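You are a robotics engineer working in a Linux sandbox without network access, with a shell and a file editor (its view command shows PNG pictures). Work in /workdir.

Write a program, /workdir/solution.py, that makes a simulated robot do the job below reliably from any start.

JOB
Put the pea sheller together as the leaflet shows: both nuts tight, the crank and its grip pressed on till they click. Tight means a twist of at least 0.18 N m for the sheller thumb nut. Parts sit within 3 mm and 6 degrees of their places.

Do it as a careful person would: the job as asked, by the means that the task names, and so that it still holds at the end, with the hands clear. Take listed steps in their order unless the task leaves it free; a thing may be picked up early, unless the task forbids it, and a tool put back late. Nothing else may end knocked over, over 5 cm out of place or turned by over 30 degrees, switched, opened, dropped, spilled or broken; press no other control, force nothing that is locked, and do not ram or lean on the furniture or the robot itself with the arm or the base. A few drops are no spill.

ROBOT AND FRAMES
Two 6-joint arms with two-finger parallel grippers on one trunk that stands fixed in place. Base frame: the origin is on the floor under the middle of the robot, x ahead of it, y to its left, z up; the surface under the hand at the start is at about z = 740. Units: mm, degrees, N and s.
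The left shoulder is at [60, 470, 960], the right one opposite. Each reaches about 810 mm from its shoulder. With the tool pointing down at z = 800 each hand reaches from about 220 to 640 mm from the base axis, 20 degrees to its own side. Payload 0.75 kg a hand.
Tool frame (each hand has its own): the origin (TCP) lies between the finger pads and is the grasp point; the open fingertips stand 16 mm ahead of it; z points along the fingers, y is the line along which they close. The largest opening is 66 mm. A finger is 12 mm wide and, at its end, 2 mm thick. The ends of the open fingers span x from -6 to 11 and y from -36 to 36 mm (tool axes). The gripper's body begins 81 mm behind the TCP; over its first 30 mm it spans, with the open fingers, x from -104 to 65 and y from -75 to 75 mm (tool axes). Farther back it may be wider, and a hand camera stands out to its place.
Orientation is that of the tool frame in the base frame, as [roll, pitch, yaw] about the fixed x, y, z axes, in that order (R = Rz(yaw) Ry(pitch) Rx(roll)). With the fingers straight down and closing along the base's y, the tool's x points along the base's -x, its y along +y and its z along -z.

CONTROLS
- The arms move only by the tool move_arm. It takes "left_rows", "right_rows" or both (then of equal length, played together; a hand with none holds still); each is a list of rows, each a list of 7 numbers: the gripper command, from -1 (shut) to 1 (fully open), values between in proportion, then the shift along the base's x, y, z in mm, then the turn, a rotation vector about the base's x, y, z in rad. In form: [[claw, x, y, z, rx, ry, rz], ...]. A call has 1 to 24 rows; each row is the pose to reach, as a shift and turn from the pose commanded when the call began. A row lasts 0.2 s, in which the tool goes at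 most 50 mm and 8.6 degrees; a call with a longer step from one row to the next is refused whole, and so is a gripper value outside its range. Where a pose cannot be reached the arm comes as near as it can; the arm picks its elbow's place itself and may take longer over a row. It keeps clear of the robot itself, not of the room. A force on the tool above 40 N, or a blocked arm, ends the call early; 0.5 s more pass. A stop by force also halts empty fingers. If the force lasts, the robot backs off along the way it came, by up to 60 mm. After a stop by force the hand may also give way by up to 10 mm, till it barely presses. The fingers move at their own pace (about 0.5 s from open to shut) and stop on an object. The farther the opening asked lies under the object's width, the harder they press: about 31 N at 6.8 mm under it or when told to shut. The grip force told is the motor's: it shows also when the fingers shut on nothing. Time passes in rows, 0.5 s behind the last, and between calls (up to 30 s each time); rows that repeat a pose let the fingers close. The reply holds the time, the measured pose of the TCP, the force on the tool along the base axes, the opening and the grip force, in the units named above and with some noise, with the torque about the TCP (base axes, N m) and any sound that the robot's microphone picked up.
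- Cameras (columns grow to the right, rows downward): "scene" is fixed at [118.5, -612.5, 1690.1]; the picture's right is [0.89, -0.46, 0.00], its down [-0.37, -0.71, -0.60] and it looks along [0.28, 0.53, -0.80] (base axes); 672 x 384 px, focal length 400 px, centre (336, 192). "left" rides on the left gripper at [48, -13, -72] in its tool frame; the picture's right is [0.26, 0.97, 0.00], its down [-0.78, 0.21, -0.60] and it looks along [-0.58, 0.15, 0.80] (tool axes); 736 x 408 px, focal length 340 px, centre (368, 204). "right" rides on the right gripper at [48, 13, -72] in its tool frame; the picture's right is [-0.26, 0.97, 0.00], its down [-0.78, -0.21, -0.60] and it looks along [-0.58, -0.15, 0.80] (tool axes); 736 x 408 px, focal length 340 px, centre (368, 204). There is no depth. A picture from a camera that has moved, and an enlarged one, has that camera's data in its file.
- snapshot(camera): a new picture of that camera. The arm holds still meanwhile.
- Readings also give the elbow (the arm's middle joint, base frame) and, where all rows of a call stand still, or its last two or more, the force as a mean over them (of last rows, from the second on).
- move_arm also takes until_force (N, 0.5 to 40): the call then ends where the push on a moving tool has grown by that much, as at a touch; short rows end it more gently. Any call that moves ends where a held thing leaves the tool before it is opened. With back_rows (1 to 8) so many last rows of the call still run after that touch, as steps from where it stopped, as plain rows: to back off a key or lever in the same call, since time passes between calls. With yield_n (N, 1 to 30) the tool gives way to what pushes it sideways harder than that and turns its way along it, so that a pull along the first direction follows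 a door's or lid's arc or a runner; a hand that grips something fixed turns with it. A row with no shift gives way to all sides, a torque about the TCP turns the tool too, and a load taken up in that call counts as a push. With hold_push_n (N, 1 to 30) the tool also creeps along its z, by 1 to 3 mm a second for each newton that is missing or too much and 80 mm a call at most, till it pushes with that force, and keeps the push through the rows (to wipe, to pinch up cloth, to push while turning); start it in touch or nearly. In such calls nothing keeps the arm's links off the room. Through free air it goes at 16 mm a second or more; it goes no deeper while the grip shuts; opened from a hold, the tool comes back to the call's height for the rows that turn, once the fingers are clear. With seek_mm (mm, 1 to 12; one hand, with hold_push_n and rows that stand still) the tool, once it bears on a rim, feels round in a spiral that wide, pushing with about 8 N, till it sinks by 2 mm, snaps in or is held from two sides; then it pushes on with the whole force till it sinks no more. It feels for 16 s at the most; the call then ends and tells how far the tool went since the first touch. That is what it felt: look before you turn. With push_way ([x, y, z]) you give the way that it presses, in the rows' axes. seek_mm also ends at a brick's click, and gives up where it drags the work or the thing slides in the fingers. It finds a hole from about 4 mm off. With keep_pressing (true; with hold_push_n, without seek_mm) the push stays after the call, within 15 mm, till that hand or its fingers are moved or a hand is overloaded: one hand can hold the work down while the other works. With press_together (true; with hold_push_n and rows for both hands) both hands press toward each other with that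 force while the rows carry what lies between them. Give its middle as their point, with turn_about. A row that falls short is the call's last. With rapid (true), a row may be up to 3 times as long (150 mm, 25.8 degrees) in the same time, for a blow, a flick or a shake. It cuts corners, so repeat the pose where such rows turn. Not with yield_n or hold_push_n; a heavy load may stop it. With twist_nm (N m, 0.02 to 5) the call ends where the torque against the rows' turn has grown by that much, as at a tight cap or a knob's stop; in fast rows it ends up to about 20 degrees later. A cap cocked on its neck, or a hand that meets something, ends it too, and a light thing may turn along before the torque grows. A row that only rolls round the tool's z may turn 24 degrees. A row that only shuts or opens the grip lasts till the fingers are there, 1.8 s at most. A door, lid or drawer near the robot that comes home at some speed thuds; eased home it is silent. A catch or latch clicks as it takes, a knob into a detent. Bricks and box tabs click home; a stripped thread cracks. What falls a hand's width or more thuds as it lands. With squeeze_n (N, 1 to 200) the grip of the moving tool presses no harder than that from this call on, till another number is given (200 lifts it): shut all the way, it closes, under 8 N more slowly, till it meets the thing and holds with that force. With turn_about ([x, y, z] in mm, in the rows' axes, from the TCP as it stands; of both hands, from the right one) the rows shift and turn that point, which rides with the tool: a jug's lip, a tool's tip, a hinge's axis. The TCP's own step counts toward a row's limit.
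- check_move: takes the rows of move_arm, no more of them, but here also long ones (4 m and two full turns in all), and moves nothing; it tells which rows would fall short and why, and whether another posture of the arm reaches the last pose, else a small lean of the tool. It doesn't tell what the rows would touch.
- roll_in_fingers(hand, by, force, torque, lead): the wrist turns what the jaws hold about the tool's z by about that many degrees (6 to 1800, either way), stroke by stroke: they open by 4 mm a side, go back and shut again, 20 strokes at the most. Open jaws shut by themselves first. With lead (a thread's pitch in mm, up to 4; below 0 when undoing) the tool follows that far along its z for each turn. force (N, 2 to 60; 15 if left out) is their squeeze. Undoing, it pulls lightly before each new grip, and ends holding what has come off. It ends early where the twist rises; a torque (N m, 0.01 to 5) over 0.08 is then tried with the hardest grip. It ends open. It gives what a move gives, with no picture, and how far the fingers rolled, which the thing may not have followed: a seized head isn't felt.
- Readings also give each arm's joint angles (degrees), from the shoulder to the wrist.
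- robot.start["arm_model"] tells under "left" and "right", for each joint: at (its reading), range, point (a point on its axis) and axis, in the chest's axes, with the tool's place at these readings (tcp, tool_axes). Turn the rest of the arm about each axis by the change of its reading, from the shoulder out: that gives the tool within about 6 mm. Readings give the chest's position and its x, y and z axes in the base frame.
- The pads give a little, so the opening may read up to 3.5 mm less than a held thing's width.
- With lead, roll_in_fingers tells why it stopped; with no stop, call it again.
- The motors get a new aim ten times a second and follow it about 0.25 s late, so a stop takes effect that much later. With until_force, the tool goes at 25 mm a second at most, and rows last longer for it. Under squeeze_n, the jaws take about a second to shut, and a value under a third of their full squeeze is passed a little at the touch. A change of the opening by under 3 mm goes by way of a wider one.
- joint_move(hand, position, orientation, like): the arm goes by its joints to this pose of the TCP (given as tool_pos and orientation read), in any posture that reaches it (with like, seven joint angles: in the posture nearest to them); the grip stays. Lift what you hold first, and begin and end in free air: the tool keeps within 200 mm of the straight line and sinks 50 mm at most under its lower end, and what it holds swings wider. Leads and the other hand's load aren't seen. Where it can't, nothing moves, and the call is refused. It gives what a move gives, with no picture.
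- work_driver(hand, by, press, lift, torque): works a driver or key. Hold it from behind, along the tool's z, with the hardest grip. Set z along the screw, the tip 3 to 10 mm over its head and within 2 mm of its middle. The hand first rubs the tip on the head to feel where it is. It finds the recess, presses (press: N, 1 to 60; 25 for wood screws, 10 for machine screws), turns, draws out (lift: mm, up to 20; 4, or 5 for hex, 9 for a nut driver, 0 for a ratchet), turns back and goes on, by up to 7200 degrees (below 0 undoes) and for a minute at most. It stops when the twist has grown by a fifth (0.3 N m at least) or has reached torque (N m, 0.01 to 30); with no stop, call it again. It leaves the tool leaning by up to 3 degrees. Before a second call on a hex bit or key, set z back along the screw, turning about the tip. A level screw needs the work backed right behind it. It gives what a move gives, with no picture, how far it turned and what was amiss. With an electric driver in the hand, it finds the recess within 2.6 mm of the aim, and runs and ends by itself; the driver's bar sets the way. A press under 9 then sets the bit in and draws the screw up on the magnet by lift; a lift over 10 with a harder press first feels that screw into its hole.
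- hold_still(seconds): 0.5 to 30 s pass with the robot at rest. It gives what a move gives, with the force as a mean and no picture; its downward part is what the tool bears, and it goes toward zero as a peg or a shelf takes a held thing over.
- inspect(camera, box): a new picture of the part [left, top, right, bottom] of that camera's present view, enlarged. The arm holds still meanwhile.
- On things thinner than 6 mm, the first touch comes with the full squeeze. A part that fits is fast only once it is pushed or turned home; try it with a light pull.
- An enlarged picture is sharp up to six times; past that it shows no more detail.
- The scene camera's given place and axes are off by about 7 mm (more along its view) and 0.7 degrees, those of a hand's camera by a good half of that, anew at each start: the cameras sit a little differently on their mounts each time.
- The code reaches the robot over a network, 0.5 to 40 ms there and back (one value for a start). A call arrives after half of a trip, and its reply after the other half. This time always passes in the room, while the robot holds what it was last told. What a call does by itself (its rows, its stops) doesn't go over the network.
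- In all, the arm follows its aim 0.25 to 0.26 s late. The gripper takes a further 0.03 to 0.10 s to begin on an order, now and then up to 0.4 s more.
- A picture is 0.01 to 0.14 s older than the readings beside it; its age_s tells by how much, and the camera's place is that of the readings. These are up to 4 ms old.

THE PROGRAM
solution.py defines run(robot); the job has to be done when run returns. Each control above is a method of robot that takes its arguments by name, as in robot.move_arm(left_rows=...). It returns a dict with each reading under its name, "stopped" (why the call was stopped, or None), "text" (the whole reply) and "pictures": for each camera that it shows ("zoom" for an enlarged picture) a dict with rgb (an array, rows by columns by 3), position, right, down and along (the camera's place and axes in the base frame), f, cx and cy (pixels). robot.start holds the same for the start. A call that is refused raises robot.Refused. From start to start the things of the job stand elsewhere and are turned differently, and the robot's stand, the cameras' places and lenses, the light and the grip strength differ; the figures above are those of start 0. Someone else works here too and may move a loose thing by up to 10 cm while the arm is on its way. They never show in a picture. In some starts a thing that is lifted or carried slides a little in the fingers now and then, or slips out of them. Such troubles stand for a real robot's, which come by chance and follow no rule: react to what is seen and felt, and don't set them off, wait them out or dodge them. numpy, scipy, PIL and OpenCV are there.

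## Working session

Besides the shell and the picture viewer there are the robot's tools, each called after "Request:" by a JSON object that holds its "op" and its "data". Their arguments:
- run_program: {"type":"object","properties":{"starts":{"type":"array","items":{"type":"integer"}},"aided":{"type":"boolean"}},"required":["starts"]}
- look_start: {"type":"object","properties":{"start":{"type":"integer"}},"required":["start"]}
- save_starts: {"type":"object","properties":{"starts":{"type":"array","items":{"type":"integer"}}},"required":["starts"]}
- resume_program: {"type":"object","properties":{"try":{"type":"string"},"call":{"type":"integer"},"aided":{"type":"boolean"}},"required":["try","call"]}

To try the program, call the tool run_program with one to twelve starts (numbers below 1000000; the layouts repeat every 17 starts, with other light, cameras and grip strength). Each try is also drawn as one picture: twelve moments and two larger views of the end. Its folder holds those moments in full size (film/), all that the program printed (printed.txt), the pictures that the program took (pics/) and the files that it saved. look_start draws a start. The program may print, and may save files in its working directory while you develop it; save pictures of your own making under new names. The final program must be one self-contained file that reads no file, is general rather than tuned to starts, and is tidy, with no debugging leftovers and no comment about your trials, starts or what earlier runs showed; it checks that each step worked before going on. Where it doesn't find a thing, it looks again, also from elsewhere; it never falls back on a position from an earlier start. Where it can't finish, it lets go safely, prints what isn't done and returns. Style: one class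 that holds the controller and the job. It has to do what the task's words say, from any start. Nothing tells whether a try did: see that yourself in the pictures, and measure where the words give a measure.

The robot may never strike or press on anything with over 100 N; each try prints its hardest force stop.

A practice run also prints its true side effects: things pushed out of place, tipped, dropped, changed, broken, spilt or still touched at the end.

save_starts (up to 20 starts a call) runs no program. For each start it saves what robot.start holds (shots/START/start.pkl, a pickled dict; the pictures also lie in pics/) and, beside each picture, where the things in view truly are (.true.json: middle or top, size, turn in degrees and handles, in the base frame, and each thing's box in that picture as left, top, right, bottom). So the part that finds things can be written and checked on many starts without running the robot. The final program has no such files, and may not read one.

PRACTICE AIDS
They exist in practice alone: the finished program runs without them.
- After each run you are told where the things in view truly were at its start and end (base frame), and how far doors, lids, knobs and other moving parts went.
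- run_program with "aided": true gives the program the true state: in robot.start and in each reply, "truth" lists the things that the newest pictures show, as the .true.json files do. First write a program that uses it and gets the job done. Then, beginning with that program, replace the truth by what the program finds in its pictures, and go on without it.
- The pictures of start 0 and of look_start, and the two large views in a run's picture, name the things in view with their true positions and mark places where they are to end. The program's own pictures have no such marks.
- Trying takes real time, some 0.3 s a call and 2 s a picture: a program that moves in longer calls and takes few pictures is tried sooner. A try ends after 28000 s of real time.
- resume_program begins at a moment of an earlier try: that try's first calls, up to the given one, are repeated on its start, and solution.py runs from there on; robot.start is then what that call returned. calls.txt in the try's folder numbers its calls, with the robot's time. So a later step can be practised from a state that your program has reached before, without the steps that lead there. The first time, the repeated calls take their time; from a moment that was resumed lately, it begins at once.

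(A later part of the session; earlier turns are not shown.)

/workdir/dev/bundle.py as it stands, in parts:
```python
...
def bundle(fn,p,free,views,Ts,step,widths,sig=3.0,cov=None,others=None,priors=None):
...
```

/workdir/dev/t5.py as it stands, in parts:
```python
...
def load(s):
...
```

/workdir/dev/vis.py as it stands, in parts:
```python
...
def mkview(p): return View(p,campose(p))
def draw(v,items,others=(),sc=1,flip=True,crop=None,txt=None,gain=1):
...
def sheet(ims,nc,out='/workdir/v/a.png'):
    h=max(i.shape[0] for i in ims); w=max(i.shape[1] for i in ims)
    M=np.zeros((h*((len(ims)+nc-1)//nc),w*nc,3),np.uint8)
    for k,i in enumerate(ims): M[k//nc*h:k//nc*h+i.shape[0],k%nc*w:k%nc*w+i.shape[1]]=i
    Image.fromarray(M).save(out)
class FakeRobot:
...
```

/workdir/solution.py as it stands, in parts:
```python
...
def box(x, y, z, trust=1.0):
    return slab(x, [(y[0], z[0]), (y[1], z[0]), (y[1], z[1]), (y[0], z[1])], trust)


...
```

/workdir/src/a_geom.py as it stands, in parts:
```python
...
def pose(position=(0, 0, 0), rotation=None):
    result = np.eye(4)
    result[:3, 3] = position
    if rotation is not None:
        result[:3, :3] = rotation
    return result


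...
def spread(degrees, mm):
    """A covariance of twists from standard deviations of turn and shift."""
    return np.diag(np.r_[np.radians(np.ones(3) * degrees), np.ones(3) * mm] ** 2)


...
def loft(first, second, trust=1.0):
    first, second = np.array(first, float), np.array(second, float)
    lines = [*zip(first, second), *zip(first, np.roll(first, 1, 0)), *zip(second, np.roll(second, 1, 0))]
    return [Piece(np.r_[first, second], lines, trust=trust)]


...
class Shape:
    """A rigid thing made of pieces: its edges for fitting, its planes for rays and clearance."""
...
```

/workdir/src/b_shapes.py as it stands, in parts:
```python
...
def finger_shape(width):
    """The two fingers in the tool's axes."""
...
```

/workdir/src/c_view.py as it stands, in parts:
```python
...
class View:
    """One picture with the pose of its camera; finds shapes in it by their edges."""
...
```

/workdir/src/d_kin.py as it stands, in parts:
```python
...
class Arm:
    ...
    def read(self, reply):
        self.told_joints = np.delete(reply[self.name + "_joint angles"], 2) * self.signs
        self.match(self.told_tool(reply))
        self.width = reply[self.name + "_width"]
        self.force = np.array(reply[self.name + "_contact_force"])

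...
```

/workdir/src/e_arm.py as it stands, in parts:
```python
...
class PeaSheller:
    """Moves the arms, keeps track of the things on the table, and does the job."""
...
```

View /workdir/v/a.png

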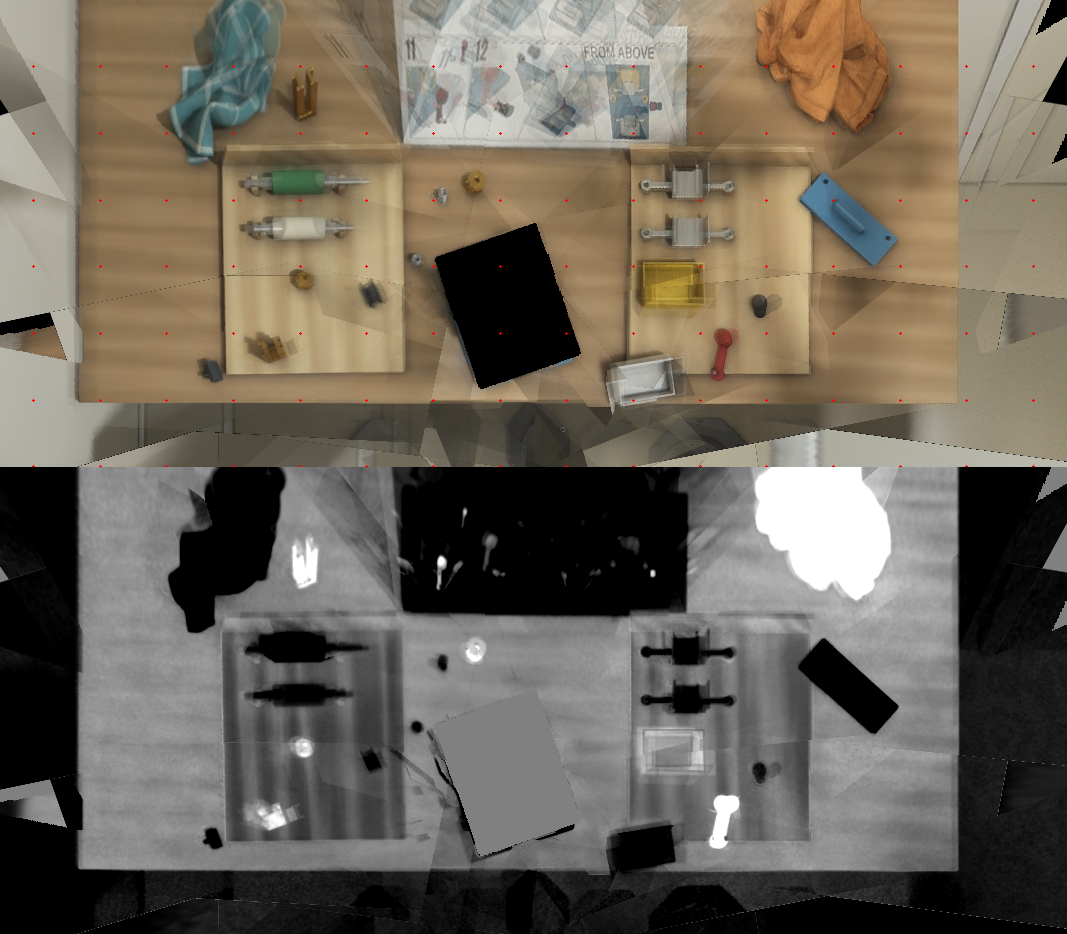

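```bash
cd /workdir && cat dev/bundle.py; cat > /tmp/a.py <<'E'
exec(open('/workdir/dev/vis.py').read())
def mk(s,wood):
    v=View(s['pic'],s['camera'],wood); v.fingers=[(finger_shape(66),s['tool'])]; return v
S=pickle.load(open('runs/013_start10/shots.pkl','rb')); j=PeaSheller(FakeRobot(10)); j.frame=pickle.load(open('runs/013_start10/state.pkl','rb'))['frame']
board=Shape(box((-160,160),(-135,135),(0,9))+box((150,160),(-135,135),(9,35)),4)
leaf=Shape(loft([(0,-213,0),(0,213,0),(3,213,0),(3,-213,0)],[(110,-213,300),(110,213,300),(113,213,300),(113,-213,300)]),4)
V=[mk(s,(0,0)) for s in S if s['kind']=='survey']
it=[(board,pose((500,378,740))),(board,pose((500,-228,740))),(leaf,pose((682,33,740)))]
ims=[draw(V[k],it,sc=1.25) for k in (1,2,7,8)]
Z_=[mk(s,(0,0)) for s in S if s['kind']=='zoom']
ims+=[draw(Z_[k],it,sc=1.25) for k in (12,22)]
sheet(ims,2)
E
python3 /tmp/a.py
```

```text
def raw_samples(pieces,step,eye,counts=None):
    out=[];cn=[];it=iter(counts) if counts else None
    def along(a,b):
        n=next(it) if it else max(1,int(np.linalg.norm(b-a)/step)); cn.append(n)
        s=(np.arange(n)[:,None]+.5)/n; return a+s*(b-a)
    for p in pieces:
        for a,b in p.lines: out.append(along(a,b))
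        for c,ax,r in p.circles:
            n=next(it) if it else max(10,int(2*np.pi*r/step)); cn.append(n); out.append(ring(c,ax,r,n)[0])
    ns=sum(map(len,out))
    if eye is None: return np.vstack(out),cn
def cone_samples(pieces,step,eye,counts=None):
    out=[np.zeros((1,3))+1e4];cn=[];it=iter(counts) if counts else None
    for p in pieces:
        for a,ra,b,rb in p.cones:
            axis, length = unit(b - a), np.linalg.norm(b - a)
            height = (eye - a) @ axis; side = eye - a - height * axis
            cos = np.clip((ra + (rb - ra) * height / max(length,1e-6)) / max(np.linalg.norm(side), 1e-6),-.99,.99)
            for sign in(-1,1):
                o = cos * unit(side) + sign * np.sqrt(1 - cos * cos) * np.cross(axis, unit(side))
                A,B=a+ra*o,b+rb*o
                n=next(it) if it else max(1,int(np.linalg.norm(B-A)/step)); cn.append(n)
                out.append(A+(np.arange(n)[:,None]+.5)/n*(B-A))
    return np.vstack(out),cn
from scipy.spatial import cKDTree
def bundle(fn,p,free,views,Ts,step,widths,sig=3.0,cov=None,others=None,priors=None):
    p=dict(p); p0=dict(p); Ts=list(Ts); cov=spread(5,20) if cov is None else cov; K=np.linalg.inv(cov); T0=list(Ts) if priors is None else priors
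    for wmm in widths:
        pcs=fn(p); S=Shape(pcs,step); base,cn=raw_samples(pcs,step,None)
        pert=[fn({**p,k:p[k]+.01}) for k in free]
        D=np.stack([(raw_samples(q,step,None,cn)[0]-base)/.01 for q in pert],-1)
        H=np.eye(len(free))/sig**2; g=np.array([(p0[k]-p[k])/sig**2 for k in free]); keep=[]; sc=[]
        for i,(v,T) in enumerate(zip(views,Ts)):
            eye=apply(inv(T),v.eye); cb,cc=cone_samples(pcs,step,eye)
            Dc=np.stack([(cone_samples(q,step,eye,cc)[0]-cb)/.01 for q in pert],-1)
            P,t,w=v.visible(S,T,others[i] if others else (),most=1500)
            if len(P)<10: keep.append(None); continue
            _,idx=cKDTree(np.vstack([base,cb])).query(P); Dk=np.concatenate([D,Dc])[idx]
            px,n=v.normals(T,P,t); s=v.scale(apply(T,S.centre)); width=max(wmm*s,.8)
            gap,st=v.across(px,n,int(2.5*width)+1,1.3*width); J=v.jacobian(T,P,n); Jp=np.einsum('ni,nik->nk',J[:,3:],Dk)
            W=w*st/(1+(gap/width)**2)**2/width**2*.3; sc.append((w*st*np.exp(-.5*(gap/max(1,.2*s))**2)).sum()/w.sum())
            A=(J.T*W)@J+K; Bm=(J.T*W)@Jp; a=J.T@(W*gap)+K@offset(T,T0[i]); Ai=np.linalg.inv(A)
            H+=(Jp.T*W)@Jp-Bm.T@Ai@Bm; g+=Jp.T@(W*gap)-Bm.T@Ai@a; keep.append((Ai,Bm,a))
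        d=np.linalg.solve(H,g)*1.3
        for k,x in zip(free,d): p[k]+=x
        for i,kp in enumerate(keep):
            if kp: Ts[i]=nudge(Ts[i],kp[0]@(kp[2]-kp[1]@d))
    sd=np.sqrt(np.diag(np.linalg.inv(H)))
    print('score',np.mean(sc).round(3),' '.join('%s=%.2f(%.2f)'%(k,p[k],s) for k,s in zip(free,sd)))
    return p,Ts
```

View /workdir/v/a.png

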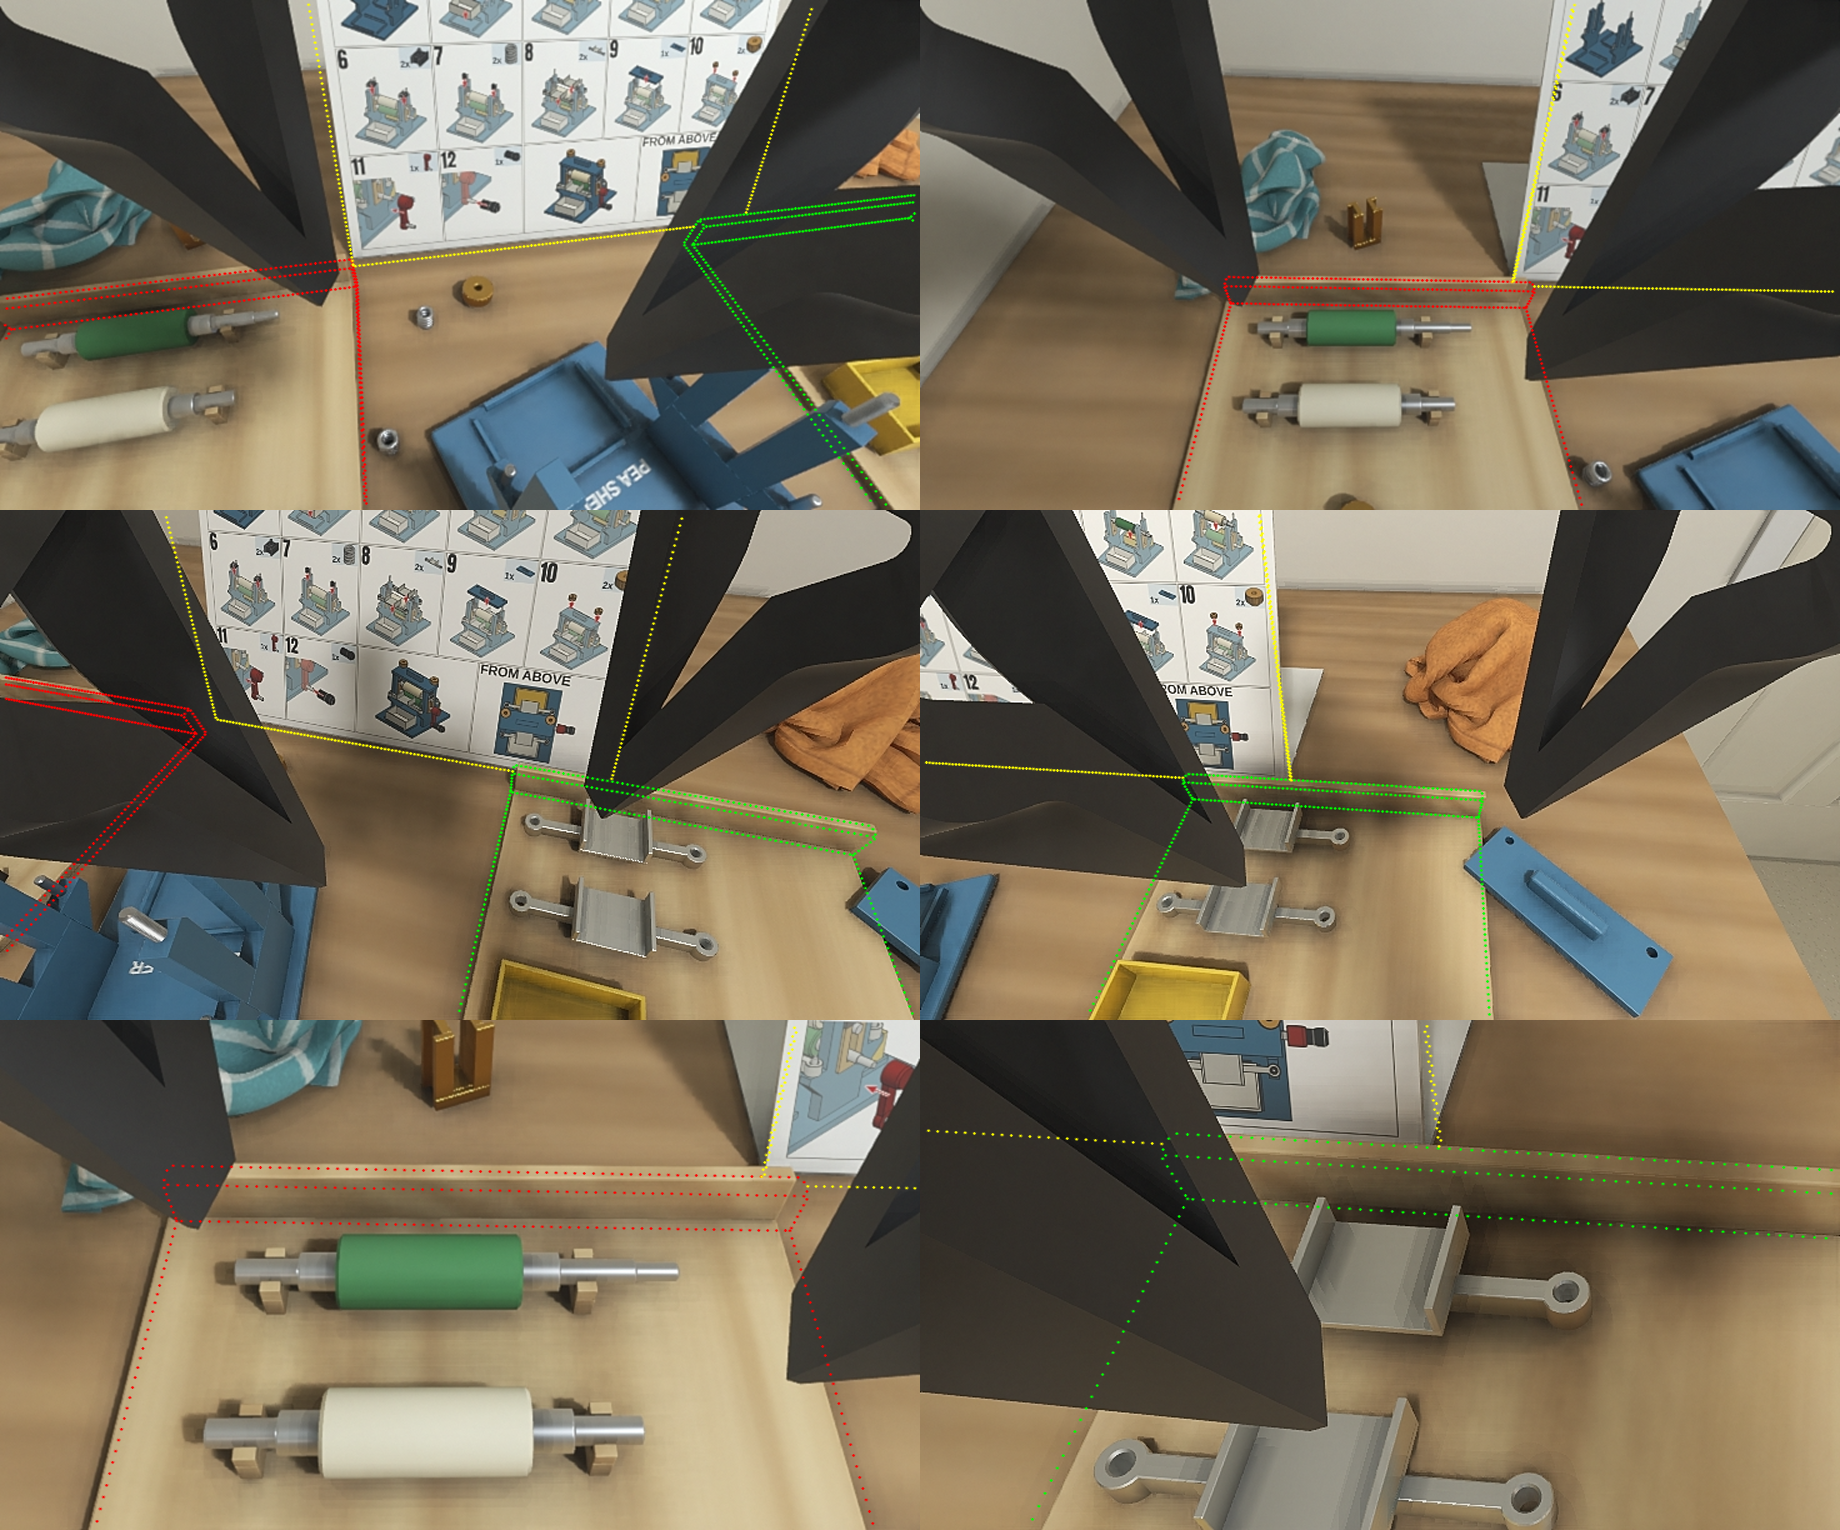

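```bash
cd /workdir && cat > /tmp/a.py <<'E'
exec(open('/workdir/dev/vis.py').read()); exec(open('/workdir/dev/bundle.py').read())
def mk(s,wood):
    v=View(s['pic'],s['camera'],wood); v.fingers=[(finger_shape(66),s['tool'])]; return v
S=pickle.load(open('runs/013_start10/shots.pkl','rb'))
V=[mk(s,(0,0)) for s in S]
def board(p): 
    y=(p['y']-p['w'],p['y']+p['w']); return box((p['x0'],p['x1']),y,(0,p['h']))+box((p['x1']-p['t'],p['x1']),y,(p['h'],p['H']))
for y in (378,-228):
    bundle(board,dict(x0=340,x1=662,y=y,w=133,h=9,t=9,H=35),['x0','x1','y','w','h','t','H'],V,[pose((0,0,740))]*len(V),3,[3,3,2,2,1.5,1.5,1,1,1,.7,.7],sig=10,cov=spread(.05,.7))
def leaf(p):
    return loft([(p['x']+p['s'],p['y']-p['w'],0),(p['x']-p['s'],p['y']+p['w'],0),(p['x']-p['s']+3,p['y']+p['w'],0),(p['x']+p['s']+3,p['y']-p['w'],0)],[(p['X']+p['s'],p['y']-p['w'],p['H']),(p['X']-p['s'],p['y']+p['w'],p['H']),(p['X']-p['s']+3,p['y']+p['w'],p['H']),(p['X']+p['s']+3,p['y']-p['w'],p['H'])])
p,_=bundle(leaf,dict(x=690,s=0,y=33,w=213,X=795,H=310),['x','s','y','w','X'],V,[pose((0,0,740))]*len(V),4,[5,5,4,4,3,3,2,2,1.5,1.5,1,1,1],sig=30,cov=spread(.05,.7))
v=mkview(FakeRobot(10).start['pictures']['scene'])
sheet([draw(v,[(Shape(leaf(p),4),pose((0,0,740)))],sc=2,flip=False)],1)
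E
python3 /tmp/a.py
```

```text
score 0.414 x0=341.73(0.23) x1=661.45(0.40) y=380.81(0.20) w=134.53(0.14) h=8.36(0.26) t=7.42(0.20) H=36.87(0.32)
score 0.569 x0=340.53(0.24) x1=661.07(0.35) y=-229.69(0.20) w=134.47(0.14) h=6.45(0.27) t=7.67(0.16) H=35.43(0.30)
score 0.636 x=687.74(0.31) s=-3.08(0.29) y=33.53(0.36) w=210.74(0.35) X=854.78(1.58)
```

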